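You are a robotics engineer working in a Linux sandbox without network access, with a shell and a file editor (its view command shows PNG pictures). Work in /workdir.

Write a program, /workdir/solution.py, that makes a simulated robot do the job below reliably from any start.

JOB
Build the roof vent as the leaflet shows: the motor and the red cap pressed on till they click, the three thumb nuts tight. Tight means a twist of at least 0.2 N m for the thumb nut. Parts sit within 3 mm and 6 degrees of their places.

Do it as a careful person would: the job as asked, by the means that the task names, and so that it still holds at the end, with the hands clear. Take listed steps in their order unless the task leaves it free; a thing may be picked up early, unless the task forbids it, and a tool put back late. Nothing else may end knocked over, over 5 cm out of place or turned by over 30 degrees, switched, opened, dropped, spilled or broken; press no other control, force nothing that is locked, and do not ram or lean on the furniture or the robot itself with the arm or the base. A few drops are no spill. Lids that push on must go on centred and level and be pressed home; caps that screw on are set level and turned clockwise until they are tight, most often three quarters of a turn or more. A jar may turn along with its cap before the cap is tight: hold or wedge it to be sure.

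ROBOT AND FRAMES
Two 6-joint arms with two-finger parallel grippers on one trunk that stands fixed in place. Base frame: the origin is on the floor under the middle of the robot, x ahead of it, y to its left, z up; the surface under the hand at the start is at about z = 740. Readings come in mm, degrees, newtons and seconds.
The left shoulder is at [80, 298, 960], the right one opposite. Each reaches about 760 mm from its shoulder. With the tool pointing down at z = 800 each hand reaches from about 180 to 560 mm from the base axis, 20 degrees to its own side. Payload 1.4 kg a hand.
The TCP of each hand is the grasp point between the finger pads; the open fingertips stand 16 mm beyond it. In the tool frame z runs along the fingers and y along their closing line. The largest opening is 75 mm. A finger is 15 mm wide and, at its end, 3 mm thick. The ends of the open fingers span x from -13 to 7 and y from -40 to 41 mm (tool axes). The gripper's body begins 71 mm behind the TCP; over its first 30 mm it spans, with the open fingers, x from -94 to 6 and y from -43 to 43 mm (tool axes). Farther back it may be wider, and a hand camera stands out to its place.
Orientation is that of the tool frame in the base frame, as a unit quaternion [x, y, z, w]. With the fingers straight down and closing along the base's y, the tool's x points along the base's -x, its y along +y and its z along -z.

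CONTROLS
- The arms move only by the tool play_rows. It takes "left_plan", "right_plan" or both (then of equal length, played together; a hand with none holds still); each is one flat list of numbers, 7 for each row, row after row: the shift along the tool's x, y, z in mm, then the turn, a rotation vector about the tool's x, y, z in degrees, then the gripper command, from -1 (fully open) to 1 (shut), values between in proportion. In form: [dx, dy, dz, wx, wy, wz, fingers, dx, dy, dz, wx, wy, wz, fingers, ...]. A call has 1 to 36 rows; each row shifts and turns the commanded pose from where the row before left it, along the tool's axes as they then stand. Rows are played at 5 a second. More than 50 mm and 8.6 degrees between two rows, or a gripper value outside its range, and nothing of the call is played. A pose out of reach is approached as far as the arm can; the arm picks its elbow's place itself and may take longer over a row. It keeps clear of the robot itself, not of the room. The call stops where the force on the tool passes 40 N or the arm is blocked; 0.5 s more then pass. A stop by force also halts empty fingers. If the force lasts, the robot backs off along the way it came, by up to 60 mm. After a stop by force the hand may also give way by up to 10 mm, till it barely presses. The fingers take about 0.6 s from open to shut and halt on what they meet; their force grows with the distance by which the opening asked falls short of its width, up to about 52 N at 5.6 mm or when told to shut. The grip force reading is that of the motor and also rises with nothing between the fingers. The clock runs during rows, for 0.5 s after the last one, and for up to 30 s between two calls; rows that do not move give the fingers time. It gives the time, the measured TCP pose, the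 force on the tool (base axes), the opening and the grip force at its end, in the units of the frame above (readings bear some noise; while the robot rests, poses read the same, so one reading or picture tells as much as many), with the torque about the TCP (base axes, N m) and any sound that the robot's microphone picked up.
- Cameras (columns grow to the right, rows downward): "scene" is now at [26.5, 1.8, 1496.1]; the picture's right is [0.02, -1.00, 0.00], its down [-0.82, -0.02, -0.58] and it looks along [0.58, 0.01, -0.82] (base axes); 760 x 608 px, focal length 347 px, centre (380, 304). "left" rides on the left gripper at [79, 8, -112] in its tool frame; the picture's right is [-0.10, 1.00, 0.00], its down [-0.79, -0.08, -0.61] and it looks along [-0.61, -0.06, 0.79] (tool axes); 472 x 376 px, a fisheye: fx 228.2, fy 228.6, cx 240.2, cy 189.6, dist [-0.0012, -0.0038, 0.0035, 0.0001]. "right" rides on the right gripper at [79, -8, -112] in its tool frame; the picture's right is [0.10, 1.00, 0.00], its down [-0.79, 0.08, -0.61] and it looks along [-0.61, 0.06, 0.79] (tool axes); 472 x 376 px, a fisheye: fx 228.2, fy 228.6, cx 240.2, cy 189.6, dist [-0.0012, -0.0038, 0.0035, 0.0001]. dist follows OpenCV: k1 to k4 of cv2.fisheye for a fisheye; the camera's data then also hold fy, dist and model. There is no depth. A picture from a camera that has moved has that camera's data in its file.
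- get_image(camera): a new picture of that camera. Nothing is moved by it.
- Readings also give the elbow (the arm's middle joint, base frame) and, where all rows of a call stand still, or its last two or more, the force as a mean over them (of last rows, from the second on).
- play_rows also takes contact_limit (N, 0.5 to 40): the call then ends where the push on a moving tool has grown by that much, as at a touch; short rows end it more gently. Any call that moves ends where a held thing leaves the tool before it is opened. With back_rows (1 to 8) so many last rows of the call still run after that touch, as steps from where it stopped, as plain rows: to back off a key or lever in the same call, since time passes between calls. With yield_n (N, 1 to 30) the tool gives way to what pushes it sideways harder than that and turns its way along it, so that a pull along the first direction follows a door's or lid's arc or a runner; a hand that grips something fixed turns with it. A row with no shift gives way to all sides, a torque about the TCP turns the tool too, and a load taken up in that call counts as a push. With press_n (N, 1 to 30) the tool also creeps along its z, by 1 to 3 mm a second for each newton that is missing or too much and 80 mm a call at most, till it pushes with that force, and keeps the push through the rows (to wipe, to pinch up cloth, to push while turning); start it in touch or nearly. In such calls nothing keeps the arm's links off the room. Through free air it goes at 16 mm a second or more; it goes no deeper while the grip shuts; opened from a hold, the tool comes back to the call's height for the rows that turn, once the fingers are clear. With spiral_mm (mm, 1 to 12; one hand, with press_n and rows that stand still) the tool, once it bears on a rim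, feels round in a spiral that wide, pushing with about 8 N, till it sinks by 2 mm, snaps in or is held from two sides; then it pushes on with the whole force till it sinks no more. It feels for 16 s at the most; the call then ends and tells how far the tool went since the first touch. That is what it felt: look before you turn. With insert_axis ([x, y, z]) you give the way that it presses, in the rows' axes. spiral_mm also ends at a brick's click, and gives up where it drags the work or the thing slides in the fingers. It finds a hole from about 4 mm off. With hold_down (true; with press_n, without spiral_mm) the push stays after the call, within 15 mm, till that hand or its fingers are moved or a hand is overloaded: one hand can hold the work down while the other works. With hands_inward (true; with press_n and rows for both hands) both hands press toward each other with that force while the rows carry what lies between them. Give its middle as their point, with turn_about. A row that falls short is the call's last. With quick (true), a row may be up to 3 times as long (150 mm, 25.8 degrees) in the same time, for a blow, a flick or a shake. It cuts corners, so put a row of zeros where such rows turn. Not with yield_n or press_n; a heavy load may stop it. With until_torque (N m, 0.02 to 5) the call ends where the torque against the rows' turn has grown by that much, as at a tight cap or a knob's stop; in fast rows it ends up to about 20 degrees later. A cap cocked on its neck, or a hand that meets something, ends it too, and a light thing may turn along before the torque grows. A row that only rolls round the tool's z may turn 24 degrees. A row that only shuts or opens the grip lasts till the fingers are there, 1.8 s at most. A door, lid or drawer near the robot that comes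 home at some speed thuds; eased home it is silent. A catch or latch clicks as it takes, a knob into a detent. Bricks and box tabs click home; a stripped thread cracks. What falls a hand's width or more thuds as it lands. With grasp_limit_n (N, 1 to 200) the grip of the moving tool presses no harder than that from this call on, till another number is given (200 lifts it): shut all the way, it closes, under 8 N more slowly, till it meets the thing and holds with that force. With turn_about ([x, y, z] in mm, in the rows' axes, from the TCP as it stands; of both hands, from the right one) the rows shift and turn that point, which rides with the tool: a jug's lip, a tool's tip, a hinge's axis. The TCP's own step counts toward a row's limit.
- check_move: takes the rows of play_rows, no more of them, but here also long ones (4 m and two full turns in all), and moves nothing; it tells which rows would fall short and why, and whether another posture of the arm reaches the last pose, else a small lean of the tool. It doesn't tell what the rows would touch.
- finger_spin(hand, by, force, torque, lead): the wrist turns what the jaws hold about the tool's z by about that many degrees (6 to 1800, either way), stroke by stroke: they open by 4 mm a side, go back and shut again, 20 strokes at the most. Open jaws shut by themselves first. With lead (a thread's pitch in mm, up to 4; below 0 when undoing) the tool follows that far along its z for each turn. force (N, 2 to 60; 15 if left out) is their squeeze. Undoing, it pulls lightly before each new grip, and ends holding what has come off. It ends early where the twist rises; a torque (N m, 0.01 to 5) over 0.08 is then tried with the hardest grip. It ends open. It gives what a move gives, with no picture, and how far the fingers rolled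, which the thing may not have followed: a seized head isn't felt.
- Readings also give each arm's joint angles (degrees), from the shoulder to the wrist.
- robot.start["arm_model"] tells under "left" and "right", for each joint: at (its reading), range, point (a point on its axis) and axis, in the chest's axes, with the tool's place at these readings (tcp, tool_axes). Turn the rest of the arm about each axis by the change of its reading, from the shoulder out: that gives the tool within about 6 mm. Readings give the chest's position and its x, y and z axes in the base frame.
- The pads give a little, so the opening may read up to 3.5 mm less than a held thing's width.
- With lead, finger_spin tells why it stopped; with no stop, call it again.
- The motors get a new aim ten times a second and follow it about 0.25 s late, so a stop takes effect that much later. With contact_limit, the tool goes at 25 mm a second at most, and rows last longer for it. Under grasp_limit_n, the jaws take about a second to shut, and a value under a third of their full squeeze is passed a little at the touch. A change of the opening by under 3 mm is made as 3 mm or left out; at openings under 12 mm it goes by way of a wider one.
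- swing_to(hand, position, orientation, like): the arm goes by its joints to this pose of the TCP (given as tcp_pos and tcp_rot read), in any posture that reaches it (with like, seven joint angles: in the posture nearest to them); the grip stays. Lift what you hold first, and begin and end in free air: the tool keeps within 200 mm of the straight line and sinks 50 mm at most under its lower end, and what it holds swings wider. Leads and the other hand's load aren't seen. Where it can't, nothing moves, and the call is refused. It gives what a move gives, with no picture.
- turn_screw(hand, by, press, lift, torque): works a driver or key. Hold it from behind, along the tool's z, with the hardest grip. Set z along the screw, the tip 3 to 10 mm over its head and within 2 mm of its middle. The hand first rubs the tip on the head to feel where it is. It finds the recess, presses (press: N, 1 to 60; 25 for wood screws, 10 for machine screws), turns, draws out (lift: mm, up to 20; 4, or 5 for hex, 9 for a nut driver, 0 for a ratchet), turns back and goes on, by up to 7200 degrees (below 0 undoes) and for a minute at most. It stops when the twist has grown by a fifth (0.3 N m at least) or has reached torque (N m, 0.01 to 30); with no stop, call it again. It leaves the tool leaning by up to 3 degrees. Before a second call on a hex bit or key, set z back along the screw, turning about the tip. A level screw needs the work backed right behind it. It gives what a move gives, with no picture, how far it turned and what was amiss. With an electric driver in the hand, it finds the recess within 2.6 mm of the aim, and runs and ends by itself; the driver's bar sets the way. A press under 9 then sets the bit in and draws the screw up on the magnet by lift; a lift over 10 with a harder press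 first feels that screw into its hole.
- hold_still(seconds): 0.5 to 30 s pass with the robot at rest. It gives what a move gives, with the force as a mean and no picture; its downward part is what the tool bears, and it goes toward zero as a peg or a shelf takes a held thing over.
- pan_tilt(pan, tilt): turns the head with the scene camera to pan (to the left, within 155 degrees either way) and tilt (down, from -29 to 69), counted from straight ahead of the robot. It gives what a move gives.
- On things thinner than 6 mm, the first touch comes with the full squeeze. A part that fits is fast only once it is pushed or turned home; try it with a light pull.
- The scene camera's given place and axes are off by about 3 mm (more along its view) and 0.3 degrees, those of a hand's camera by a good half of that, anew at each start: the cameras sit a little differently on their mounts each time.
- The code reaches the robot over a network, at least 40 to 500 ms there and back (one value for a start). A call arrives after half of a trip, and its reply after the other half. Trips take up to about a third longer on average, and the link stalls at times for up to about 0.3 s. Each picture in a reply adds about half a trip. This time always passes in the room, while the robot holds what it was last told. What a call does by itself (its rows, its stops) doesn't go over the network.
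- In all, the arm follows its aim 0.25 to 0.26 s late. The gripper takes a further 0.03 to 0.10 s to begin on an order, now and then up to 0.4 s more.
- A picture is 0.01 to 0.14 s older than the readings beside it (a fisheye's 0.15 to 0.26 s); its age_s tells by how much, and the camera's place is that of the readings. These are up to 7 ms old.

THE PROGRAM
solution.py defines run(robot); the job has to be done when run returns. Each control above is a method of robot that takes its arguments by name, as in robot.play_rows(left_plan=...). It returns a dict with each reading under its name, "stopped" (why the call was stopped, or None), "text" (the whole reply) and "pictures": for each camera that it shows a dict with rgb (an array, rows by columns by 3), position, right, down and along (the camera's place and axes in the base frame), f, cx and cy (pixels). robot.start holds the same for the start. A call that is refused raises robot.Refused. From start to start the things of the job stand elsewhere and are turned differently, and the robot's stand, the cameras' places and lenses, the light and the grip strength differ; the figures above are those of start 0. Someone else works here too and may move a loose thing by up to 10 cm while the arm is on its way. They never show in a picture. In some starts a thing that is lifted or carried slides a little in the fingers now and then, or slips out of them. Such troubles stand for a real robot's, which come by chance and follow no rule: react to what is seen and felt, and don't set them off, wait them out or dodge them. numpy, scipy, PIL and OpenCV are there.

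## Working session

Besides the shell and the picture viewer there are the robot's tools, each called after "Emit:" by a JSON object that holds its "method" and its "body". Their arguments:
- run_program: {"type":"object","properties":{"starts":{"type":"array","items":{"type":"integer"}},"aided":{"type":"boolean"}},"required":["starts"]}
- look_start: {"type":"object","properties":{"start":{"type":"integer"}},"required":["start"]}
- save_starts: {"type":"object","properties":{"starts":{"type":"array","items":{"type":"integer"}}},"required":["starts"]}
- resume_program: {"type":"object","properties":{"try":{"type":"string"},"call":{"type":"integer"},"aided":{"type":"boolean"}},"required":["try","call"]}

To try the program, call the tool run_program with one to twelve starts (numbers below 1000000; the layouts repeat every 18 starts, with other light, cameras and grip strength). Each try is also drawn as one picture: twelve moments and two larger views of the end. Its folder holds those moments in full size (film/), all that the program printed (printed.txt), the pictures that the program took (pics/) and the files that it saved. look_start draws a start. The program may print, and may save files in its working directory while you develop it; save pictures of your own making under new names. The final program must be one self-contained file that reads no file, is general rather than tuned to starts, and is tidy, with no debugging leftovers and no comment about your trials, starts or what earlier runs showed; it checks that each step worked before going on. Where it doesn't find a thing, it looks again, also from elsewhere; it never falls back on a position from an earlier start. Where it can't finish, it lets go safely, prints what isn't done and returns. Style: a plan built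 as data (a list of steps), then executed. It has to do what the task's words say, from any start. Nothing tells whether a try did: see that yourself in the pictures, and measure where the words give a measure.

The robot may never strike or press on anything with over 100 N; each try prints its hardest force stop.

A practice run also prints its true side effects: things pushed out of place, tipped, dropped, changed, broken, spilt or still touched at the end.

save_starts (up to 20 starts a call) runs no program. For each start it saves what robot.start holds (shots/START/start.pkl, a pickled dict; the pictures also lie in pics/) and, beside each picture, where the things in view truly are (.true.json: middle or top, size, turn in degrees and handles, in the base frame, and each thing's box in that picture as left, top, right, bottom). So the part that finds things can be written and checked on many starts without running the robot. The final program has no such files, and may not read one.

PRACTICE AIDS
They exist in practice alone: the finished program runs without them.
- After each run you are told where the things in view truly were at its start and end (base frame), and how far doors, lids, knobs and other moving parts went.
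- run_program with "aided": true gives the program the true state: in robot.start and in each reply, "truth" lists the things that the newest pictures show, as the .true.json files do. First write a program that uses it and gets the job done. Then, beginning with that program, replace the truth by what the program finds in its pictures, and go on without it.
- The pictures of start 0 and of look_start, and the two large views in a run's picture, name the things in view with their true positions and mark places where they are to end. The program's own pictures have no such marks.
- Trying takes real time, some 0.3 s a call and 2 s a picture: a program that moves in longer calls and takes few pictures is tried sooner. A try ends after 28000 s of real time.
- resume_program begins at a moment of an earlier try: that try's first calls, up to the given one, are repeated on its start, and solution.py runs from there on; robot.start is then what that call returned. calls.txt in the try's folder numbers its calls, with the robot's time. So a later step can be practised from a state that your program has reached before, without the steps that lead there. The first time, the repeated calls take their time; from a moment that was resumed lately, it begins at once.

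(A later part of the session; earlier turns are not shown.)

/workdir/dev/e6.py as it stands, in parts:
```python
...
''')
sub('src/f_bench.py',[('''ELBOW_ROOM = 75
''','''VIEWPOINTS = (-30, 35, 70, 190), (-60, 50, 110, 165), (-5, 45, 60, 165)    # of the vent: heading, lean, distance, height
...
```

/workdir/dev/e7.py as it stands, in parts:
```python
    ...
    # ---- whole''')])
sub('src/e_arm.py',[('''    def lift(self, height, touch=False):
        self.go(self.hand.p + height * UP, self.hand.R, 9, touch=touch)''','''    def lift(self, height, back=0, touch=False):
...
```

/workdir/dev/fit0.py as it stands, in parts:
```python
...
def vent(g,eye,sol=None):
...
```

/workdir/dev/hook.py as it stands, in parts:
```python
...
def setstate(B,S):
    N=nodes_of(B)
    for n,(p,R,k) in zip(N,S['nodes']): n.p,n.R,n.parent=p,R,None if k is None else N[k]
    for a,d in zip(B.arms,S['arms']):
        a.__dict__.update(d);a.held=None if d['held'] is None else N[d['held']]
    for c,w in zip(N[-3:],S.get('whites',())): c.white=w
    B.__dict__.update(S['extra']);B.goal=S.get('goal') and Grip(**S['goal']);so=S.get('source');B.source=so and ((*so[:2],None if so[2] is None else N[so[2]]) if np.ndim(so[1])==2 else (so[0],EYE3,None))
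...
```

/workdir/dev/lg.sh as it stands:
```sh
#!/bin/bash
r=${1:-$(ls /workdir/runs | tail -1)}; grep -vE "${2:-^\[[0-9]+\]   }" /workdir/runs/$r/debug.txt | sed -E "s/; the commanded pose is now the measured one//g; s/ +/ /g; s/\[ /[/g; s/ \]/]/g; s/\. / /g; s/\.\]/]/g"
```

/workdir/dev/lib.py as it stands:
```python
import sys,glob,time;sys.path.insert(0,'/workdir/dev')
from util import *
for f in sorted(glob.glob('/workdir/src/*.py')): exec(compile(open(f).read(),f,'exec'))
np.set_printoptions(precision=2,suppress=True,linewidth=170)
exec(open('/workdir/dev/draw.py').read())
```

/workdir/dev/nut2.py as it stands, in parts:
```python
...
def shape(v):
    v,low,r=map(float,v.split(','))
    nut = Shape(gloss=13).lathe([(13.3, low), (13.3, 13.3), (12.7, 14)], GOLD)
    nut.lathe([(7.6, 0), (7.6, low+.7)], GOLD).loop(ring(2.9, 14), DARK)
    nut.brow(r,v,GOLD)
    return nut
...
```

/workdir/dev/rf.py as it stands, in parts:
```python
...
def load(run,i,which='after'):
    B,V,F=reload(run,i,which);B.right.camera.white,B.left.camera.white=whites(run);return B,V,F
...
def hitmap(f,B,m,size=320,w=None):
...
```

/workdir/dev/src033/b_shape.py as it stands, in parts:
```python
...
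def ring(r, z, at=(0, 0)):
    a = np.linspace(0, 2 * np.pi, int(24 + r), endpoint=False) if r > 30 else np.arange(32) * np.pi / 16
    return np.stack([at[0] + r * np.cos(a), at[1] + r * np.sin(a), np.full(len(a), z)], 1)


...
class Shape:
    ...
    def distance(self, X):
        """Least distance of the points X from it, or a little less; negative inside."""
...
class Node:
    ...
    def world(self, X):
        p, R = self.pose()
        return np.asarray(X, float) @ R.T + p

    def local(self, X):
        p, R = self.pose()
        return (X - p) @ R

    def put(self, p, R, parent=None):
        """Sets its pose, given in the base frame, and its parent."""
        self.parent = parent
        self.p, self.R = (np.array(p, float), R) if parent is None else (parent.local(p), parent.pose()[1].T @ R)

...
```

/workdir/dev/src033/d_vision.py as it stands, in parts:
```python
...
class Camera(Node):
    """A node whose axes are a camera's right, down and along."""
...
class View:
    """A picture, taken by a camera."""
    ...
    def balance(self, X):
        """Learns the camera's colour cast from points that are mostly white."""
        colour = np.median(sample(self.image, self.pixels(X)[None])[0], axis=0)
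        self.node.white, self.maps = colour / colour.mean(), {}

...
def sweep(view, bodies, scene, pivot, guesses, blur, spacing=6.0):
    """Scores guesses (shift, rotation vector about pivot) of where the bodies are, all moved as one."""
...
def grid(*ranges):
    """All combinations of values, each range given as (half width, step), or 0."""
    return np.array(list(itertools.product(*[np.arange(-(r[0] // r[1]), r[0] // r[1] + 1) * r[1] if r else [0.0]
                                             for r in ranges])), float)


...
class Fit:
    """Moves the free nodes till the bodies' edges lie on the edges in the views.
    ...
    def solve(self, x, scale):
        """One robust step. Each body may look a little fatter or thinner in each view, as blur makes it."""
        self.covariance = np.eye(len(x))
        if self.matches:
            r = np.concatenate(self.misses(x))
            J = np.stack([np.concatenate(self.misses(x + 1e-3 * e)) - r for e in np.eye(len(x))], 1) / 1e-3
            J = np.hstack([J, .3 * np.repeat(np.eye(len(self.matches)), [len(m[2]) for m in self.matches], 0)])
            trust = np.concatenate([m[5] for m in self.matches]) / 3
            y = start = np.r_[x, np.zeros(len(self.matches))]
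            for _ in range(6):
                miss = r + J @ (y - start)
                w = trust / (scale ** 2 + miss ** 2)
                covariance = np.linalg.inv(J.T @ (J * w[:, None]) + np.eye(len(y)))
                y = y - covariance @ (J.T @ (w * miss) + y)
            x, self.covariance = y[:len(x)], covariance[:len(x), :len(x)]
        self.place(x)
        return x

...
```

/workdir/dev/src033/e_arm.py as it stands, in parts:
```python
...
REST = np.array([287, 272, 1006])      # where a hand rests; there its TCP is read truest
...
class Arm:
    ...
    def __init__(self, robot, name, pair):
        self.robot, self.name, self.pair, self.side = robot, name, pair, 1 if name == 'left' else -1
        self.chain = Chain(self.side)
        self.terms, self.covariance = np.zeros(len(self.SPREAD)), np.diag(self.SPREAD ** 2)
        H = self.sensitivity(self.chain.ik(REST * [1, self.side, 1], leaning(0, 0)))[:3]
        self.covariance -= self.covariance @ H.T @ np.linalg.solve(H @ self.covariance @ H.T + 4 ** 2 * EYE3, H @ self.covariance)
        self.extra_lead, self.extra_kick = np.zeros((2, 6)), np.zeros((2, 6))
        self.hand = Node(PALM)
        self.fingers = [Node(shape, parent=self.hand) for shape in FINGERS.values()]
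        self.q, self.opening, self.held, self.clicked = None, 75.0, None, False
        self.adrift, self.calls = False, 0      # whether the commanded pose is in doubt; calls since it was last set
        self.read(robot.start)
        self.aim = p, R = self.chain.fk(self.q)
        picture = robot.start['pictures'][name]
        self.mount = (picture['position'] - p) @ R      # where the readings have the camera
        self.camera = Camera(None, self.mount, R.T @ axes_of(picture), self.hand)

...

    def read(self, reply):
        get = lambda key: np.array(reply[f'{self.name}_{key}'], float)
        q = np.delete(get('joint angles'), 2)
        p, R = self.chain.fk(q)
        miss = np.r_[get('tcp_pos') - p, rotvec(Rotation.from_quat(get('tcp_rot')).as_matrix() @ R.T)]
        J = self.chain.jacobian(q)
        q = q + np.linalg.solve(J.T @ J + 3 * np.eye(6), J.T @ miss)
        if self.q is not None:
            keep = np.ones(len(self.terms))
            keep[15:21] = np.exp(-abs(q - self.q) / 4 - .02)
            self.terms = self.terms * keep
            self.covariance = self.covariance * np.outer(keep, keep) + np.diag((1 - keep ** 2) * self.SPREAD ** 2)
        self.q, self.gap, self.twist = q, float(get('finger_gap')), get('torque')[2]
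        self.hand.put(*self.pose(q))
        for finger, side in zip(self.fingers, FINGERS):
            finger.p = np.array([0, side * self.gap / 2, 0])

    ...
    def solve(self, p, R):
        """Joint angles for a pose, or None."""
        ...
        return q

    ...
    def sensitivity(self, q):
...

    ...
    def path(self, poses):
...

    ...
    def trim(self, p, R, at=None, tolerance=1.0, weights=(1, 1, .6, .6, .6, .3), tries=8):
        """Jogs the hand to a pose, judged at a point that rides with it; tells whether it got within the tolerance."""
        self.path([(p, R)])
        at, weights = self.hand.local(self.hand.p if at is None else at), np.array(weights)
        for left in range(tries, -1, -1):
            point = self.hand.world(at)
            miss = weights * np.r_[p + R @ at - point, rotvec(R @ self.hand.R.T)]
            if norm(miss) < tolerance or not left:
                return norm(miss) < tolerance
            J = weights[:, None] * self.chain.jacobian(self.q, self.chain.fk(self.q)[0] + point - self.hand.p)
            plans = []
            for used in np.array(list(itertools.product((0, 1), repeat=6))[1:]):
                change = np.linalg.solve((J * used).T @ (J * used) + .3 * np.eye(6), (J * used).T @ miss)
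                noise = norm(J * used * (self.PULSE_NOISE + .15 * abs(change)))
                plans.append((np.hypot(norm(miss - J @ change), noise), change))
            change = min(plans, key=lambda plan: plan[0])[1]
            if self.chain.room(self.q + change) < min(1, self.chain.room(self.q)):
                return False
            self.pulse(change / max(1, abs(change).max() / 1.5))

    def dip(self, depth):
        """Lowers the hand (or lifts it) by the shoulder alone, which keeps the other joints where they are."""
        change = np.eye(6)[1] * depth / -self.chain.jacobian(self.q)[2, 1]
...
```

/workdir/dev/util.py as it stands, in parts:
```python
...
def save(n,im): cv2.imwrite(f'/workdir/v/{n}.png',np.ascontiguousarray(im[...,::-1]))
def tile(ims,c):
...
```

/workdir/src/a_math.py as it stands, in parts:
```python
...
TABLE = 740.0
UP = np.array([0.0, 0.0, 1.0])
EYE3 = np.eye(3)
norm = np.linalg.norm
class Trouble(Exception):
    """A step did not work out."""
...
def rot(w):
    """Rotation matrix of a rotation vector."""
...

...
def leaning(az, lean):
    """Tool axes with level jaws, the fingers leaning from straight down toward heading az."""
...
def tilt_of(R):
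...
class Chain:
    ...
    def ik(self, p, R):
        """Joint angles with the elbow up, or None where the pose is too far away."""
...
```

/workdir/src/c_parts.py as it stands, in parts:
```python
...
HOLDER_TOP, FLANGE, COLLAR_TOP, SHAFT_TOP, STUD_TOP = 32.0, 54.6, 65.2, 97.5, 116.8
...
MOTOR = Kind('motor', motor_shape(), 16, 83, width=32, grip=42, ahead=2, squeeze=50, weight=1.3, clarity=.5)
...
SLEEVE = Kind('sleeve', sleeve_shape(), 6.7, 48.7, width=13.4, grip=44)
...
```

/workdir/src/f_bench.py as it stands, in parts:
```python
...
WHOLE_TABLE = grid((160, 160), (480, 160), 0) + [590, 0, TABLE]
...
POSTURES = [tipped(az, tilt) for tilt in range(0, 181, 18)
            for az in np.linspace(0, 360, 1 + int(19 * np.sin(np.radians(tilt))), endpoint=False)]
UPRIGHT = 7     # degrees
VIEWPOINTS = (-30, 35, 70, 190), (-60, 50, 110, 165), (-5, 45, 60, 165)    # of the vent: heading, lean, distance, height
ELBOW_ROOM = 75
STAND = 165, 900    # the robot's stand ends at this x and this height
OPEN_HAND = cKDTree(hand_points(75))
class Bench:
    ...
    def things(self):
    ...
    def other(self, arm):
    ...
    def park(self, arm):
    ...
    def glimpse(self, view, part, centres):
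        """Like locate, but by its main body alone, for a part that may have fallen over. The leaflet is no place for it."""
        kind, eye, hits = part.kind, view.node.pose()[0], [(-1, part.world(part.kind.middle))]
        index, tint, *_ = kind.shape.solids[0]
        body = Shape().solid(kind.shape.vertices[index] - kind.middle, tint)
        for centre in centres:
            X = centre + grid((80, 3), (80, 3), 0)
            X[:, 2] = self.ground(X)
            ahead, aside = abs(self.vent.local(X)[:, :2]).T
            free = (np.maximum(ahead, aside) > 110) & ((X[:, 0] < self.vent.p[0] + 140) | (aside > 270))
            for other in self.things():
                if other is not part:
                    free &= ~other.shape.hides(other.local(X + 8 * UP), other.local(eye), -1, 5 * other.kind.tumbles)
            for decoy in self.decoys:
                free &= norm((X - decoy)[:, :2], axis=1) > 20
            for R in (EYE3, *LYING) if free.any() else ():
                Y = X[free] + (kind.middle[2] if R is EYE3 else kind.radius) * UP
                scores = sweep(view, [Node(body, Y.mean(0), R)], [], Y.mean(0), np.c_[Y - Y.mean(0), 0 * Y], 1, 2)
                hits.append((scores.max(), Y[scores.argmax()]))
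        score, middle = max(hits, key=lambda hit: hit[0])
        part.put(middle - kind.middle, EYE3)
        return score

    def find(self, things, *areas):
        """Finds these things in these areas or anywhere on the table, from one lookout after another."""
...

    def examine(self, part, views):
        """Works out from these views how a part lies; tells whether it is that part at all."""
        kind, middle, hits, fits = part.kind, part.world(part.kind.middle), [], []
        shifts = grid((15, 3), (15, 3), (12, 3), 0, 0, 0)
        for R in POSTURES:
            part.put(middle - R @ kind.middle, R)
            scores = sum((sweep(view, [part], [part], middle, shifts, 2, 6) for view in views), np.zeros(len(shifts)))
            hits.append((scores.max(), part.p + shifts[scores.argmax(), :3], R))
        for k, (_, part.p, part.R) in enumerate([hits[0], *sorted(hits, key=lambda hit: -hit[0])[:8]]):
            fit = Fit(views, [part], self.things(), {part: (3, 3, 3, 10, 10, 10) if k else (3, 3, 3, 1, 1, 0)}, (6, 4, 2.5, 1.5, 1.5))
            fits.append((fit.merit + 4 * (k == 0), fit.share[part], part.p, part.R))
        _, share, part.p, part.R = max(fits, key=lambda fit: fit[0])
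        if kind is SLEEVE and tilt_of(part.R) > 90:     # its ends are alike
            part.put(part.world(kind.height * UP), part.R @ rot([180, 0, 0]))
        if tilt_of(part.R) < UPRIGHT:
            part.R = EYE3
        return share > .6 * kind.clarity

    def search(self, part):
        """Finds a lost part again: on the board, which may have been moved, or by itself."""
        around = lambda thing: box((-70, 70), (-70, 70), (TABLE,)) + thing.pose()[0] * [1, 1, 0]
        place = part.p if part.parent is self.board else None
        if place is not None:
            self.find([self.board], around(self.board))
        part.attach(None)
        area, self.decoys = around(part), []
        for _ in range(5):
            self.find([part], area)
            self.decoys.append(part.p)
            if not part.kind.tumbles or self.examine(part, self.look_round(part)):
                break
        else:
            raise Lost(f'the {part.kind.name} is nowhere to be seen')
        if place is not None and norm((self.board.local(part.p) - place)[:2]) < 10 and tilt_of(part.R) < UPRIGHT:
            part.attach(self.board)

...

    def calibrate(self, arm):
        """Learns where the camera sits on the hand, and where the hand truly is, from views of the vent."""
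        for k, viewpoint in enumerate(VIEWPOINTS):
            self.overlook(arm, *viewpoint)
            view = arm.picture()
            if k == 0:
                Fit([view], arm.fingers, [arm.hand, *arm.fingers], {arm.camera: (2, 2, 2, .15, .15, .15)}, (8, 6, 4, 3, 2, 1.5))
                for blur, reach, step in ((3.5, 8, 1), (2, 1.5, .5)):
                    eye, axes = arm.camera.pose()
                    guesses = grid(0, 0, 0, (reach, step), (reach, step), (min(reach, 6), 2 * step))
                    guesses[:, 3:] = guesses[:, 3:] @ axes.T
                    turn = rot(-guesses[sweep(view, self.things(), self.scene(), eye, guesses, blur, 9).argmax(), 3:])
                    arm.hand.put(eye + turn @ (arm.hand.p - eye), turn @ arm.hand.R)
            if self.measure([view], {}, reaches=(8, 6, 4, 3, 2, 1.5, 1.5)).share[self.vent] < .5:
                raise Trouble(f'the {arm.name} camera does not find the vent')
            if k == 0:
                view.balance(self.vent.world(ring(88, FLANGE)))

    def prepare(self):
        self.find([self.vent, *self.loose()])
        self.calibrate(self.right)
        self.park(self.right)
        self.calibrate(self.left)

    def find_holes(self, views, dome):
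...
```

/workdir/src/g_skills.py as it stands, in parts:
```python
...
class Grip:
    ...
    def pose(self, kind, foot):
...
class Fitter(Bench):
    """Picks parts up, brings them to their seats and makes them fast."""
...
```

```bash
cd /workdir; for s in 180 181 182 183 184 185; do echo == $s; dev/lg.sh 034_start$s | grep -E "STEP|GLIMPSE|EXAMINE|turnover|FETCHED|GAVEUP|RECOVER|FAIL|Trace|Error|!!|END|jaws \(0" | grep -v "RECOVER.*slipped" | cut -c1-150 | sed 's/ grip .*//'; done
```

```text
== 180
[17] STEP nut 1
[25] jaws (0, 40, 7) gap 25.5
[27] !! play_rows None ['heard: thud']
[34] GLIMPSE nut 1 [454 145 740] 0.71
[40] EXAMINE nut True v 3 at [456 146 743] tilt 0 err [1.9 2.1 -4.8] true tilt 180 5s
[46] RECOVER nut 1 Lost('the thumb nut is not where it was') ['run', 'fetch', 'spot']
[50] GLIMPSE nut 1 [455 145 740] 0.72
[56] EXAMINE nut True v 3 at [455 146 743] tilt 8 err [1.3 2 -5] true tilt 180 4s
[56] turnover l[9 az46 20>14]
[56] turnover r[2 az46 30>24]
[69] jaws (0, 40, 7) gap 14.1
[70] RECOVER nut 1 Lost('the jaws missed the thumb nut') ['run', 'fetch', 'stand_up', 'seize']
[74] GLIMPSE nut 1 [461 139 740] 0.66
[81] EXAMINE nut True v 3 at [462 139 743] tilt 0 err [0.6 0.9 -4.9] true tilt 177 4s
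[95] jaws (0, 40, 7) gap 25.5
[98] FETCHED nut 1 gap 25.5 err [466.4 133.3 765.6] TRUE [461 137 30] y-156 t180 f23
[103] STEP sleeve 2
[113] jaws (0, 40, 7) gap 12.9
[116] !! play_rows None ['heard: thud']
[122] GLIMPSE sleeve 2 [483 190 752] 0.44
[122] GLIMPSE sleeve 2 [545 -130 740] 0.49
[124] GLIMPSE sleeve 2 [522 288 740] 0.68
[130] EXAMINE sleeve False v 3 at [532 293 747] tilt 89 err [52.8 -0.8 -29.7] true tilt 0 5s
[133] GLIMPSE sleeve 2 [483 190 752] 0.42
[133] GLIMPSE sleeve 2 [536 -133 722] 0.50
[135] GLIMPSE sleeve 2 [615 112 722] 0.51
[139] EXAMINE sleeve False v 2 at [623 122 757] tilt 88 err [128.5 -73 -20.2] true tilt 0 4s
[142] GLIMPSE sleeve 2 [483 190 752] 0.40
[142] GLIMPSE sleeve 2 [554 -130 740] 0.49
[144] GLIMPSE sleeve 2 [540 297 722] 0.51
[151] EXAMINE sleeve True v 3 at [532 294 747] tilt 90 err [53.1 -0.5 -30] true tilt 0 7s
[151] turnover l[16 az30 10>10]
[155] jaws (0, 40, 7) gap 12.2
[170] EXAMINE sleeve False v 3 at [351 99 746] tilt 90 err [-144.2 -95.7 -30.5] true tilt 0 6s
[170] RECOVER sleeve 2 Lost('the sleeve has rolled away') ['run', 'fetch', 'stand_up']
[173] GLIMPSE sleeve 2 [351 100 722] 0.42
[173] GLIMPSE sleeve 2 [557 -130 740] 0.50
[179] EXAMINE sleeve False v 3 at [569 -136 751] tilt 0 err [73.7 -330.9 -25.9] true tilt 0 6s
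[182] GLIMPSE sleeve 2 [351 100 722] 0.44
[182] GLIMPSE sleeve 2 [536 -133 722] 0.49
[184] GLIMPSE sleeve 2 [352 100 722] 0.63
[190] EXAMINE sleeve False v 3 at [350 100 747] tilt 90 err [-144.7 -95.4 -30.2] true tilt 0 5s
[193] GLIMPSE sleeve 2 [483 190 752] 0.40
[193] GLIMPSE sleeve 2 [536 -133 722] 0.49
[195] GLIMPSE sleeve 2 [208 166 722] 0.38
[195] GLIMPSE sleeve 2 [614 112 722] 0.50
[197] GLIMPSE sleeve 2 [468 -31 722] 0.40
[197] GLIMPSE sleeve 2 [828 359 740] 0.39
[200] GLIMPSE sleeve 2 [199 -73 740] 0.00
[200] GLIMPSE sleeve 2 [466 21 722] 0.64
[206] EXAMINE sleeve False v 3 at [479 11 753] tilt 90 err [-16.2 -184.2 -24.3] true tilt 0 5s
[211] GLIMPSE sleeve 2 [483 190 752] 0.41
[211] GLIMPSE sleeve 2 [536 -133 722] 0.49
[213] GLIMPSE sleeve 2 [208 166 722] 0.38
[213] GLIMPSE sleeve 2 [617 112 722] 0.48
[215] GLIMPSE sleeve 2 [468 -19 722] 0.49
[215] GLIMPSE sleeve 2 [828 359 740] 0.34
[218] GLIMPSE sleeve 2 [199 -73 740] 0.00
[218] GLIMPSE sleeve 2 [463 42 722] 0.67
[224] EXAMINE sleeve False v 3 at [480 57 751] tilt 87 err [-15.2 -138 -25.9] true tilt 0 4s
[228] GLIMPSE sleeve 2 [486 190 752] 0.42
[228] GLIMPSE sleeve 2 [536 -133 722] 0.46
[230] GLIMPSE sleeve 2 [208 163 722] 0.37
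[230] GLIMPSE sleeve 2 [617 112 722] 0.50
[234] EXAMINE sleeve False v 2 at [627 121 756] tilt 89 err [132 -74.1 -21.2] true tilt 0 3s
[234] RECOVER sleeve 2 Lost('the sleeve is nowhere to be seen') ['run', 'recover', 'search']
[237] GLIMPSE sleeve 2 [697 119 722] 0.28
[237] GLIMPSE sleeve 2 [536 -133 722] 0.46
[239] GLIMPSE sleeve 2 [620 113 722] 0.42
[239] GLIMPSE sleeve 2 [352 100 722] 0.64
[245] EXAMINE sleeve True v 3 at [350 99 747] tilt 90 err [-144.6 -96.2 -30.5] true tilt 0 6s
[245] turnover l[24 az-99 -40>50]
[245] turnover r[23 az81 50>-40]
[263] jaws (0, 40, 7) gap 12.2
[277] EXAMINE sleeve True v 3 at [348 86 765] tilt 0 err [-146.8 -108.9 -11.9] true tilt 0 5s
[285] jaws (0, 40, 7) gap 12.9
[288] FETCHED sleeve 2 gap 12.9 err [349.7 85 791.9] TRUE [495 195 37] y-81 t0 f12
[292] STEP cap
[301] jaws (0, 40, 7) gap 17.8
[310] GLIMPSE cap [415 336 752] 0.90
[316] EXAMINE cap True v 3 at [415 337 761] tilt 0 err [4.3 1.7 0.4] true tilt 0 4s
[323] jaws (0, 40, 7) gap 17.4
[325] FETCHED cap gap 17.4 err [417.7 338.4 786.1] TRUE [411 335 21] y-80 t0 f12
[341] END robot t 850.1 real 1218 cpu 229
== 181
[17] STEP motor
[26] jaws (0, 50, 7) gap 31.0
[35] GLIMPSE motor [573 293 734] 0.57
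[42] EXAMINE motor True v 3 at [598 300 755] tilt 90 err [-2.3 -1.3 -0.5] true tilt 90 12s
[42] turnover l[16 az16 30>30]
[46] jaws (0, 50, 7) gap 31.2
[60] EXAMINE motor True v 3 at [342 129 755] tilt 90 err [-5 -3.4 -0.6] true tilt 90 13s
[60] turnover l[26 az-100 -40>50]
[60] turnover r[27 az80 50>-40]
[65] jaws (0, 50, 7) gap 31.2
[79] EXAMINE motor True v 3 at [354 -53 782] tilt 0 err [-5.6 -3 0] true tilt 0 13s
[88] jaws (0, 50, 7) gap 31.0
[90] FETCHED motor gap 31.0 err [356.2 -56 807.3] TRUE [361 -51 67] y148 t0 f24
[94] STEP nut 1
[103] jaws (0, 40, 7) gap 25.6
[105] !! play_rows None ['heard: thud']
[111] GLIMPSE nut 1 [472 186 756] 0.79
[117] EXAMINE nut True v 3 at [473 185 762] tilt 34 err [-4.6 -2.2 -1.3] true tilt 37 5s
[117] turnover l[27 az-112 10>-24]
[123] jaws (0, 40, 7) gap 25.5
[135] EXAMINE nut True v 3 at [351 152 746] tilt 0 err [-3.6 -3.7 -0.9] true tilt 0 6s
[144] jaws (0, 40, 7) gap 25.3
[146] FETCHED nut 1 gap 25.3 err [349.7 154.6 771.5] TRUE [355 156 33] y-85 t0 f25
[154] STEP cap
[163] jaws (0, 40, 7) gap 17.9
[165] !! play_rows None ['heard: thud']
[171] GLIMPSE cap [486 239 752] 0.96
[177] EXAMINE cap True v 3 at [487 236 761] tilt 0 err [-4.6 -1.8 -0.1] true tilt 0 4s
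[187] jaws (0, 40, 7) gap 17.7
[189] FETCHED cap gap 17.7 err [489.7 236.4 785.9] TRUE [493 239 47] y-103 t1 f38
[197] END robot t 510.2 real 750 cpu 119
== 182
[17] STEP motor
[25] jaws (0, 50, 7) gap 31.0
[34] GLIMPSE motor [539 360 746] 0.78
[40] EXAMINE motor True v 3 at [552 359 779] tilt 68 err [9.4 -3.4 0.1] true tilt 65 12s
[40] turnover l[18 az7 10>-12]
[44] jaws (0, 50, 7) gap 31.0
[57] EXAMINE motor True v 3 at [355 131 754] tilt 91 err [7.1 -6 -1.7] true tilt 90 15s
[57] turnover l[26 az-82 -40>50]
[57] turnover r[25 az-262 50>-40]
[68] jaws (0, 50, 7) gap 31.0
[82] EXAMINE motor True v 3 at [349 147 783] tilt 0 err [6.3 -1.8 0.6] true tilt 0 13s
[94] jaws (0, 50, 7) gap 31.0
[96] FETCHED motor gap 30.7 err [351.3 144.6 809.2] TRUE [345 148 68] y178 t0 f26
[107] STEP cap
[115] jaws (0, 40, 7) gap 17.7
[117] !! play_rows None ['heard: thud']
[123] GLIMPSE cap [493 252 752] 0.94
[130] EXAMINE cap True v 3 at [493 249 761] tilt 0 err [7.3 -2.9 -0.2] true tilt 0 4s
[138] jaws (0, 40, 7) gap 18.0
[140] FETCHED cap gap 18.0 err [493.6 248.4 786.5] TRUE [487 252 47] y-107 t0 f38
[145] STEP sleeve 0
[154] jaws (0, 40, 7) gap 12.7
[162] GLIMPSE sleeve 0 [565 184 722] 0.58
[168] EXAMINE sleeve True v 3 at [559 182 752] tilt 76 err [7.8 -2.8 -1.3] true tilt 104 5s
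[168] turnover l[26 az-28 40>-36]
[172] jaws (0, 40, 7) gap 12.4
[185] EXAMINE sleeve True v 3 at [350 344 765] tilt 0 err [7.4 -2.5 -0.3] true tilt 180 6s
[195] jaws (0, 40, 7) gap 12.7
[197] FETCHED sleeve 0 gap 12.7 err [351.3 340.4 791.2] TRUE [345 345 51] y-46 t180 f26
[207] END robot t 500.8 real 745 cpu 116
== 183
[17] STEP motor
[25] jaws (0, 50, 7) gap 30.8
[27] !! play_rows None ['heard: thud']
[34] GLIMPSE motor [498 303 752] 0.60
[40] EXAMINE motor True v 3 at [492 298 795] tilt 0 err [-4.8 0.4 1.1] true tilt 0 13s
[48] jaws (0, 50, 7) gap 31.0
[50] FETCHED motor gap 31.0 err [493.8 299 821.1] TRUE [498 298 81] y-91 t1 f38
[57] STEP nut 2
[65] jaws (0, 40, 7) gap 25.6
[67] !! play_rows None ['heard: thud']
[73] GLIMPSE nut 2 [442 238 752] 0.69
[80] EXAMINE nut True v 3 at [443 238 760] tilt 0 err [5.3 28.6 0.7] true tilt 0 5s
[90] jaws (0, 40, 7) gap 25.9
[92] FETCHED nut 2 gap 25.9 err [431.8 209.3 782.1] TRUE [434 210 42] y-89 t1 f34
[105] STEP cap
[113] jaws (0, 40, 7) gap 17.8
[116] !! play_rows None ['heard: thud']
[122] GLIMPSE cap [314 45 740] 0.00
[122] GLIMPSE cap [424 477 740] 0.86
[128] EXAMINE cap True v 3 at [427 476 750] tilt 91 err [-5.4 0.4 0.7] true tilt 90 4s
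[128] turnover l[17 az-56 -0>1]
[132] jaws (0, 40, 7) gap 17.6
[144] EXAMINE cap True v 3 at [349 151 748] tilt 86 err [-4.8 -0.6 -0.8] true tilt 90 4s
[144] turnover l[24 az-103 -40>46]
[144] turnover r[25 az77 50>-36]
[158] jaws (0, 40, 7) gap 17.2
[173] EXAMINE cap True v 3 at [354 -46 749] tilt 0 err [-4.5 0 -0.4] true tilt 0 4s
[183] jaws (0, 40, 7) gap 17.6
[185] FETCHED cap gap 17.6 err [359 -54.3 773.2] TRUE [359 -46 33] y-134 t0 f24
[194] END robot t 499.5 real 672 cpu 93
== 184
[17] STEP motor
[25] jaws (0, 50, 7) gap 31.0
[34] GLIMPSE motor [527 233 740] 0.56
[40] EXAMINE motor True v 3 at [543 244 756] tilt 90 err [5.1 -1.3 0.1] true tilt 90 14s
[40] turnover l[13 az32 40>40]
[45] jaws (0, 50, 7) gap 31.1
[59] EXAMINE motor True v 3 at [345 473 757] tilt 90 err [2.8 0.6 1.5] true tilt 90 15s
[59] turnover l[27 az79 -40>50]
[64] jaws (0, 50, 7) gap 31.0
[77] EXAMINE motor True v 3 at [351 455 785] tilt 0 err [1.5 1.2 3.4] true tilt 0 14s
[86] jaws (0, 50, 7) gap 30.9
[88] FETCHED motor gap 30.9 err [352.4 454.7 810.1] TRUE [350 455 66] y46 t0 f24
[93] STEP cap
[102] jaws (0, 40, 7) gap 17.3
[104] !! play_rows None ['heard: thud']
[110] GLIMPSE cap [402 333 752] 0.88
[117] EXAMINE cap True v 3 at [402 335 761] tilt 0 err [2.9 -0.7 0.4] true tilt 0 4s
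[126] jaws (0, 40, 7) gap 17.7
[128] FETCHED cap gap 17.7 err [406.4 333.7 787.4] TRUE [401 335 48] y-95 t0 f39
[141] STEP sleeve 0
[149] jaws (0, 40, 7) gap 13.0
[152] !! play_rows None ['heard: thud']
[158] GLIMPSE sleeve 0 [519 114 740] 0.65
[164] EXAMINE sleeve True v 3 at [508 112 774] tilt 0 err [3 -1.6 -0.3] true tilt 0 5s
[181] jaws (0, 40, 7) gap 12.3
[183] FETCHED sleeve 0 gap 12.3 err [508.5 111.3 800.4] TRUE [505 114 60] y-98 t1 f35
[199] END robot t 552.0 real 767 cpu 110
== 185
[17] STEP motor
[25] jaws (0, 50, 7) gap 30.8
[34] GLIMPSE motor [398 309 752] 0.51
[40] EXAMINE motor True v 3 at [393 307 794] tilt 0 err [-3.6 -0.8 0.2] true tilt 0 12s
[48] jaws (0, 50, 7) gap 30.8
[50] FETCHED motor gap 30.8 err [393.2 307 819.9] TRUE [396 308 79] y-61 t0 f37
[56] STEP sleeve 1
[65] jaws (0, 40, 7) gap 12.2
[67] !! play_rows None ['heard: thud']
[73] GLIMPSE sleeve 1 [472 172 752] 0.45
[73] GLIMPSE sleeve 1 [424 257 752] 0.46
[75] GLIMPSE sleeve 1 [472 169 752] 0.37
[75] GLIMPSE sleeve 1 [424 257 752] 0.39
[77] GLIMPSE sleeve 1 [472 166 734] 0.65
[84] EXAMINE sleeve True v 3 at [483 176 772] tilt 0 err [-3.5 -1.4 -5.4] true tilt 0 4s
[92] jaws (0, 40, 7) gap 12.9
[94] FETCHED sleeve 1 gap 12.9 err [485.8 173.2 795.8] TRUE [486 177 61] y-61 t1 f36
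[100] STEP cap
[108] jaws (0, 40, 7) gap 17.9
[110] !! play_rows None ['heard: thud']
[116] GLIMPSE cap [355 281 752] 0.85
[123] EXAMINE cap True v 3 at [356 279 760] tilt 0 err [-2.5 -1.9 -0.9] true tilt 0 4s
[140] jaws (0, 40, 7) gap 0.0
[141] !! play_rows None ['heard: thud']
[141] RECOVER cap Lost('the jaws missed the red cap') ['run', 'fetch', 'seize']
[145] GLIMPSE cap [357 280 752] 0.89
[152] EXAMINE cap True v 3 at [356 279 760] tilt 0 err [-2.7 -2 -1.1] true tilt 0 4s
[159] jaws (0, 40, 7) gap 17.5
[161] FETCHED cap gap 17.5 err [355.6 279 786.1] TRUE [359 281 48] y-61 t0 f39
[173] END robot t 415.6 real 596 cpu 91
```

```bash
cd /workdir; export OMP_NUM_THREADS=1 OPENBLAS_NUM_THREADS=1; cat > dev/xa.py <<'E'
exec(open('/workdir/dev/rf.py').read())
def loadx(f):
    D=pickle.load(open(f,'rb'));B=Fitter(Stub);setstate(B,D['state']);V=[]
    for p,R,w,im,ff,c,d in D['views']:
        v=View(dict(rgb=im,f=1,cx=0,cy=0),Camera(None,p,R));v.f,v.centre,v.dist=ff,c,d;v.node.white=w;V.append(v)
    return B,B.parts[D['name']],V,D['truth']
if __name__=='__main__' and sys.argv[1:2]==['show']:
    ims=[]
    for a in sys.argv[2:]:
        s,n=a.split(':');B,part,V,T=loadx(glob.glob(f'/workdir/runs/*_start{s}/x{int(n):04d}.pkl')[-1]);r=B.examine(part,V)
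        f=Fit(V,[part],B.things(),{part:(.01,.01,.01,0,0,0)},(1.5,));h=hitmap(f,B,part,260,48);print(a,r,part.p.round(),round(tilt_of(part.R)),round(f.share[part],2),f.count[part])
        ims+=h+[np.zeros((260,260,3),np.uint8)]*(3-len(h))
    save('a',tile(ims,6))
E
python dev/xa.py show 180:40 180:130 180:170 183:80 185:84 180:206
```

```text
180:40 True [456. 146. 736.] 0 0.57 89
180:130 False [553. 305. 747.] 89 0.59 120
180:170 False [358. 122. 745.] 88 0.46 157
183:80 True [443. 238. 753.] 0 0.53 105
185:84 True [484. 176. 747.] 0 0.9 48
180:206 False [479.  35. 753.] 90 0.44 64
```

View /workdir/v/a.png

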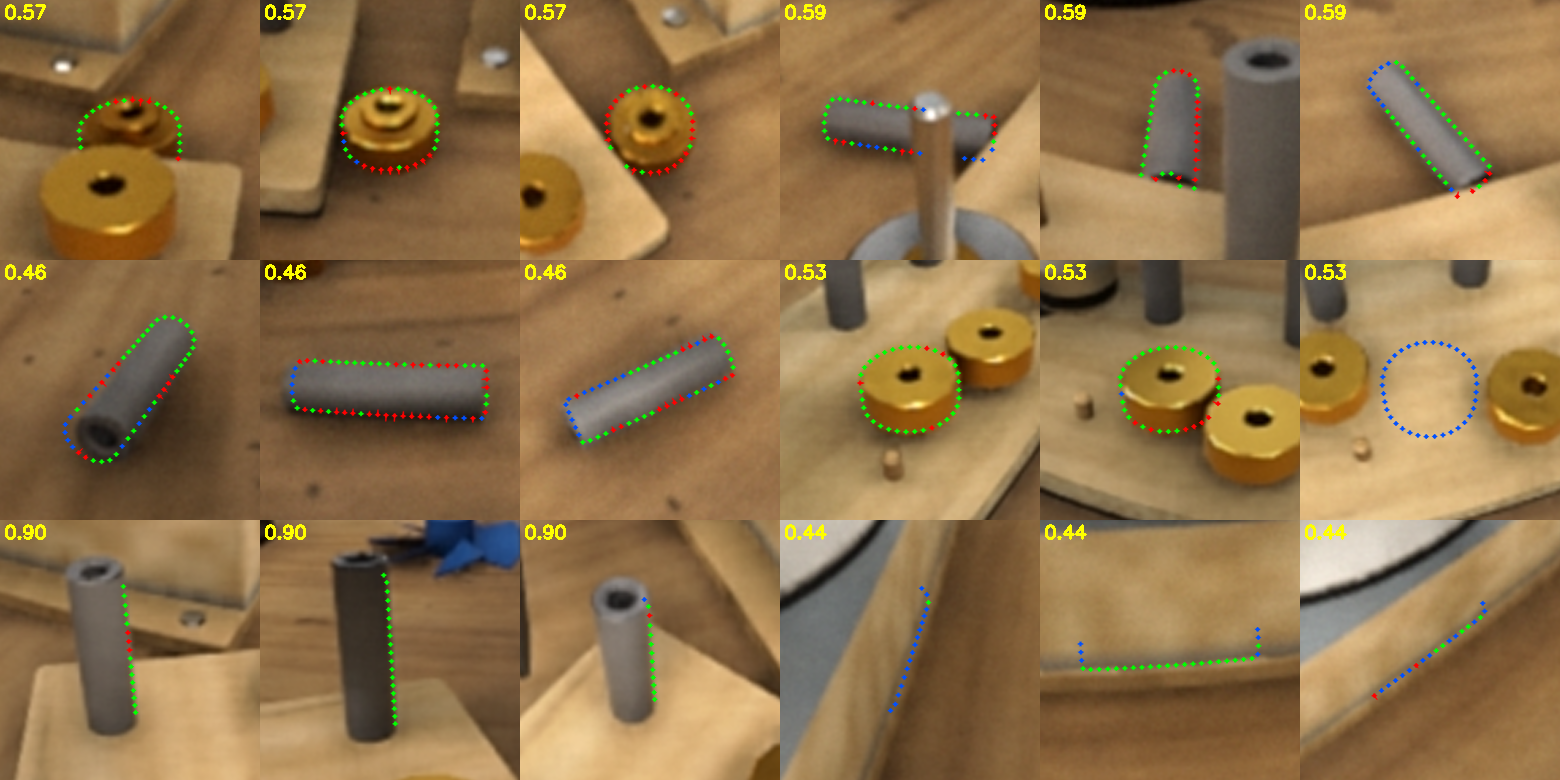

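```bash
cd /workdir; export OMP_NUM_THREADS=1 OPENBLAS_NUM_THREADS=1; cat > /tmp/e3.py <<'E'
import sys;sys.path.insert(0,'/workdir/dev');from sub import *
F='src/f_bench.py'
cut(F,'    def examine(','    def search(','''    def examine(self, part, views):
        """Works out from these views how a part lies; tells whether it is that part at all."""
        kind, middle, hits, fits = part.kind, part.world(part.kind.middle), [], []
        shifts, eyes = grid((15, 3), (15, 3), (12, 3), 0, 0, 0), {view.node: view.node.pose() for view in views}
        for R in POSTURES:
            part.put(middle - R @ kind.middle, R)
            scores = sum((sweep(view, [part], [part], middle, shifts, 2, 6) for view in views), np.zeros(len(shifts)))
            hits.append((scores.max(), part.p + shifts[scores.argmax(), :3], R))
        starts = [(hit, 1) for hit in (hits[0], hits[-1])] + [(hit, 10) for hit in sorted(hits, key=lambda hit: -hit[0])[:8]]
        for (_, part.p, part.R), turn in starts:
            free = {part: (3, 3, 3, turn, turn, turn)} | dict.fromkeys(eyes, (.7, .7, .7, 0, 0, 0))
            fit = Fit(views, [part], self.things(), free, (6, 4, 2.5, 1.5, 1.5), eyes)
            X = part.world(kind.shape.vertices)
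            sunk = min(X[:, 2].min() - TABLE, self.board.shape.distance(self.board.local(X))) < -3
            fits.append((fit.merit + 4 * (turn == 1) - 12 * sunk, fit.share[part], part.p, part.R))
        _, share, part.p, part.R = max(fits, key=lambda fit: fit[0])
        if kind is SLEEVE and tilt_of(part.R) > 90:     # its ends are alike
            part.put(part.world(kind.height * UP), part.R @ rot([180, 0, 0]))
        if tilt_of(part.R) < UPRIGHT:
            part.R = EYE3
        apart = min(other.shape.distance(other.local(part.world([kind.middle]))) for other in self.things() if other not in (part, self.board))
        return share > .5 * kind.clarity and apart > 4

''')
sub(F,[("            free = (np.maximum(ahead, aside) > 110) & ((X[:, 0] < self.vent.p[0] + 140) | (aside > 270))\n",
"            free = (np.maximum(ahead, aside) > 120) & (X[:, 0] > TABLE_EDGE) & ((X[:, 0] < self.vent.p[0] + 140) | (aside > 270))\n"),
("            self.find([part], area)\n","            self.find([part], area, WHOLE_TABLE - [120, 0, 0])\n"),
("        for _ in range(5):\n            self.find","        for _ in range(6):\n            self.find"),
("ELBOW_ROOM = 75\n","TABLE_EDGE = 230\nELBOW_ROOM = 75\n")])
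E
python /tmp/e3.py; cat > dev/xb.py <<'E'
s=open('/workdir/dev/xa.py').read();exec(s[:s.index("if __name__")])
_F=Fit.tally;LOG=[]
def ta(s,b): _F(s,b);LOG.append((round(s.merit),round(s.share[b[0]],2),round(tilt_of(b[0].R))))
Fit.tally=ta
for f in sorted(glob.glob('/workdir/runs/%s/x*.pkl'%sys.argv[1]))[int(sys.argv[2])::2]:
    B,part,V,T=loadx(f);LOG.clear()
    if part.kind is MOTOR and len(sys.argv)<4: continue
    r=B.examine(part,V);c=part.world(part.kind.height/2*UP)
    print(f[-13:-4],part.kind.name[-3:],r,c.round(),round(tilt_of(part.R)),*[f"true {t['tilt']} dz {c[2]-t['centre'][2]:.1f}" for t in T if norm(c-t['centre'])<15],'|',*[f'{a}/{b}/{c}' for a,b,c in LOG[:2]+[max(LOG[2:])]],flush=True)
E
python dev/xb.py '034*' 0 > /tmp/g1.txt 2>&1 & python dev/xb.py '034*' 1 > /tmp/g2.txt 2>&1; wait; sort /tmp/g1.txt /tmp/g2.txt | sed 's/\. / /g; s/\.\]/]/g'
```

```text
180/x0040 nut True [455 146 748] 179 true 180 dz -0.2 | 47/0.89/1 49/0.81/179 48/0.9/6
180/x0056 nut True [455 146 748] 180 true 180 dz -0.4 | 42/0.83/0 48/0.79/180 49/0.9/5
180/x0081 nut True [462 139 748] 180 true 177 dz -0.4 | 42/0.78/1 47/0.76/180 44/0.8/5
180/x0130 eve True [532 293 748] 88 | -16/0.23/0 -14/0.24/180 31/0.63/92
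180/x0139 eve False [623 122 757] 87 | -12/0.15/0 -13/0.1/180 -3/0.32/93
180/x0151 eve True [532 294 747] 89 | -14/0.22/0 -7/0.26/180 45/0.74/91
180/x0170 eve True [350  99 747] 89 | -20/0.16/0 -24/0.13/180 46/0.73/91
180/x0179 eve False [ 548 -134  753] 86 | -6/0.26/0 -12/0.18/180 -7/0.26/94
180/x0190 eve True [351 100 747] 89 | -21/0.15/0 -18/0.19/180 41/0.68/89
180/x0206 eve False [479  11 752] 89 | -34/0.05/0 -34/0.04/180 -4/0.27/91
180/x0224 eve False [480  57 751] 89 | -32/0.05/0 -34/0.03/180 3/0.42/93
180/x0234 eve False [627 121 756] 88 | -11/0.15/0 -13/0.09/180 -4/0.28/90
180/x0245 eve True [350  99 747] 89 | -22/0.15/0 -24/0.13/180 41/0.68/91
180/x0277 eve True [348  86 765] 0 | 75/0.97/0 74/0.97/180 75/0.99/180
180/x0316 cap True [415 337 762] 0 true 0 dz 0.6 | 59/1.0/0 45/0.94/180 59/1.0/1
181/x0117 nut True [473 185 762] 35 true 37 dz -1.3 | 17/0.53/0 9/0.43/180 55/0.89/35
181/x0135 nut True [351 153 746] 0 true 0 dz -0.5 | 63/0.9/1 44/0.71/180 67/0.93/5
181/x0177 cap True [487 236 761] 0 true 0 dz 0.3 | 49/0.97/0 40/0.91/180 49/0.97/3
182/x0130 cap True [493 249 761] 0 true 0 dz 0.2 | 51/0.95/0 41/0.92/180 53/0.98/2
182/x0168 eve True [559 182 752] 76 true 104 dz -1.2 | -21/0.16/0 -10/0.24/179 46/0.81/76
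182/x0185 eve True [350 344 765] 0 true 180 dz -0.1 | 59/0.85/0 54/0.83/180 59/0.85/0
183/x0080 nut True [443 237 764] 180 | 19/0.53/1 23/0.53/180 26/0.59/5
183/x0128 cap True [426 477 750] 89 true 90 dz 0.6 | 20/0.57/0 12/0.51/180 48/0.96/89
183/x0144 cap True [350 151 748] 87 true 90 dz -0.9 | 7/0.43/0 13/0.51/180 50/0.99/87
183/x0173 cap True [353 -46 749] 0 true 0 dz -0.2 | 54/0.97/0 38/0.86/180 54/0.97/0
184/x0117 cap True [402 335 762] 0 true 0 dz 0.8 | 53/0.97/0 42/0.93/180 53/0.97/1
184/x0164 eve True [508 112 774] 0 true 0 dz -0.2 | 54/0.81/0 48/0.81/180 56/0.83/0
185/x0084 eve False [484 176 774] 0 true 0 dz -2.6 | 28/0.94/0 29/0.96/180 33/0.89/1
185/x0123 cap True [356 279 761] 0 true 0 dz -0.4 | 32/0.96/0 39/0.94/180 48/0.95/2
185/x0152 cap True [355 279 760] 0 true 0 dz -0.6 | 34/1.0/0 42/0.97/180 49/1.0/2
```

```bash
cd /workdir; export OMP_NUM_THREADS=1 OPENBLAS_NUM_THREADS=1; cat > /tmp/e4.py <<'E'
import sys;sys.path.insert(0,'/workdir/dev');from sub import *
sub('src/e_arm.py',[('''        self.terms, self.covariance = np.zeros(len(self.SPREAD)), np.diag(self.SPREAD ** 2)
        H = self.sensitivity(self.chain.ik(REST * [1, self.side, 1], leaning(0, 0)))[:3]
        self.covariance -= self.covariance @ H.T @ np.linalg.solve(H @ self.covariance @ H.T + 4 ** 2 * EYE3, H @ self.covariance)
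''','''        self.forget()
'''),
('''    def read(self, reply):''','''    def forget(self):
        """Begins the calibration anew."""
        self.terms, self.covariance = np.zeros(len(self.SPREAD)), np.diag(self.SPREAD ** 2)
        H = self.sensitivity(self.chain.ik(REST * [1, self.side, 1], leaning(0, 0)))[:3]
        self.covariance -= self.covariance @ H.T @ np.linalg.solve(H @ self.covariance @ H.T + 4 ** 2 * EYE3, H @ self.covariance)

    def read(self, reply):''')])
sub('src/f_bench.py',[('''    def calibrate(self, arm):
        """Learns where the camera sits on the hand, and where the hand truly is, from views of the vent."""
        for k, viewpoint in enumerate(VIEWPOINTS):
''','''    def calibrate(self, arm, viewpoints):
        """Learns where the camera sits on the hand, and where the hand truly is; tells whether the vent showed each time."""
        arm.forget()
        for k, viewpoint in enumerate(viewpoints):
'''),
('''                raise Trouble(f'the {arm.name} camera does not find the vent')
            if k == 0:
                view.balance(self.vent.world(ring(88, FLANGE)))
''','''                return False
            if k == 0:
                view.balance(self.vent.world(ring(88, FLANGE)))
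        return True
'''),
('''        self.calibrate(self.right)
        self.park(self.right)
        self.calibrate(self.left)
''','''        for arm in (self.right, self.left):
            self.park(self.other(arm))
            if not any(self.calibrate(arm, viewpoints) for viewpoints in (VIEWPOINTS, VIEWPOINTS[::-1], np.roll(VIEWPOINTS, -1, 0))):
                raise Trouble(f'the {arm.name} camera does not find the vent')
''')])
E
python /tmp/e4.py; python dev/dry.py 0 12 13 2>&1 | cut -c1-400; dev/mk.sh dev/full.py; cp -r src dev/src035
```

```text
0 rows 2107 sleeve 0 slide=-0.9; sleeve 0 release=-1.0; sleeve 1 slide=1.2; sleeve 1 release=1.9; sleeve 2 slide=1.5; sleeve 2 release=-1.4; nut 2 screw_down=2.4; mor:l40/6>-41(35) whl:l40/-46>-29(36) cap:l55/5>-29(31) scn:l49/9>-41(37) sl0:l61/-1>-26(13) sl1:l37/4>-61(23) sl2:l49/0>-37(14) doe:r46/19>22(38) sn0:l53[-2,-50](30) nu0:l53/-16>-20(33) sn1:l50[22,-73](65) nu1:l50/-9>-13(33) sn2:l52[10,
12 rows 2166 screen fetch elbow=37; screen seize elbow=36; screen present elbow=37; sleeve 0 slide=-0.9; sleeve 0 release=-1.0; sleeve 1 slide=1.2; sleeve 1 release=1.9; sleeve 2 slide=1.4; sleeve 2 release=-1.4; nut 2 screw_down=2.4; mor:l40/6>-41(35) whl:l43/-44>-29(36) cap:l55/-30>-29(28) scn:l61/28>-53(13) sl0:l61/8>-26(13) sl1:l37/2>-61(23) sl2:l49/-1>-37(14) doe:r43/50>20(36) sn0:l53[-2,-50]
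13 rows 2200 sleeve 0 slide=1.3; sleeve 0 release=1.3; sleeve 1 slide=1.1; sleeve 1 release=1.5; sleeve 2 release=-1.1; nut 2 screw_down=2.1; mor:l34/38>-21(36) whl:l34/0>-21(38) cap:l55/7>-21(31) scn:l55/27>-33(36) sl0:l52/-19>-18(18) sl1:l34/-11>-63(21) sl2:l37/-4>-29(16) doe:r58/47>25(34) sn0:l53[26,-63](58) nu0:l53/-52>-19(30) sn1:l50[32,-63](65) nu1:l50/-31>-3(31) sn2:l52[18,-77](64) nu2:l52/
```

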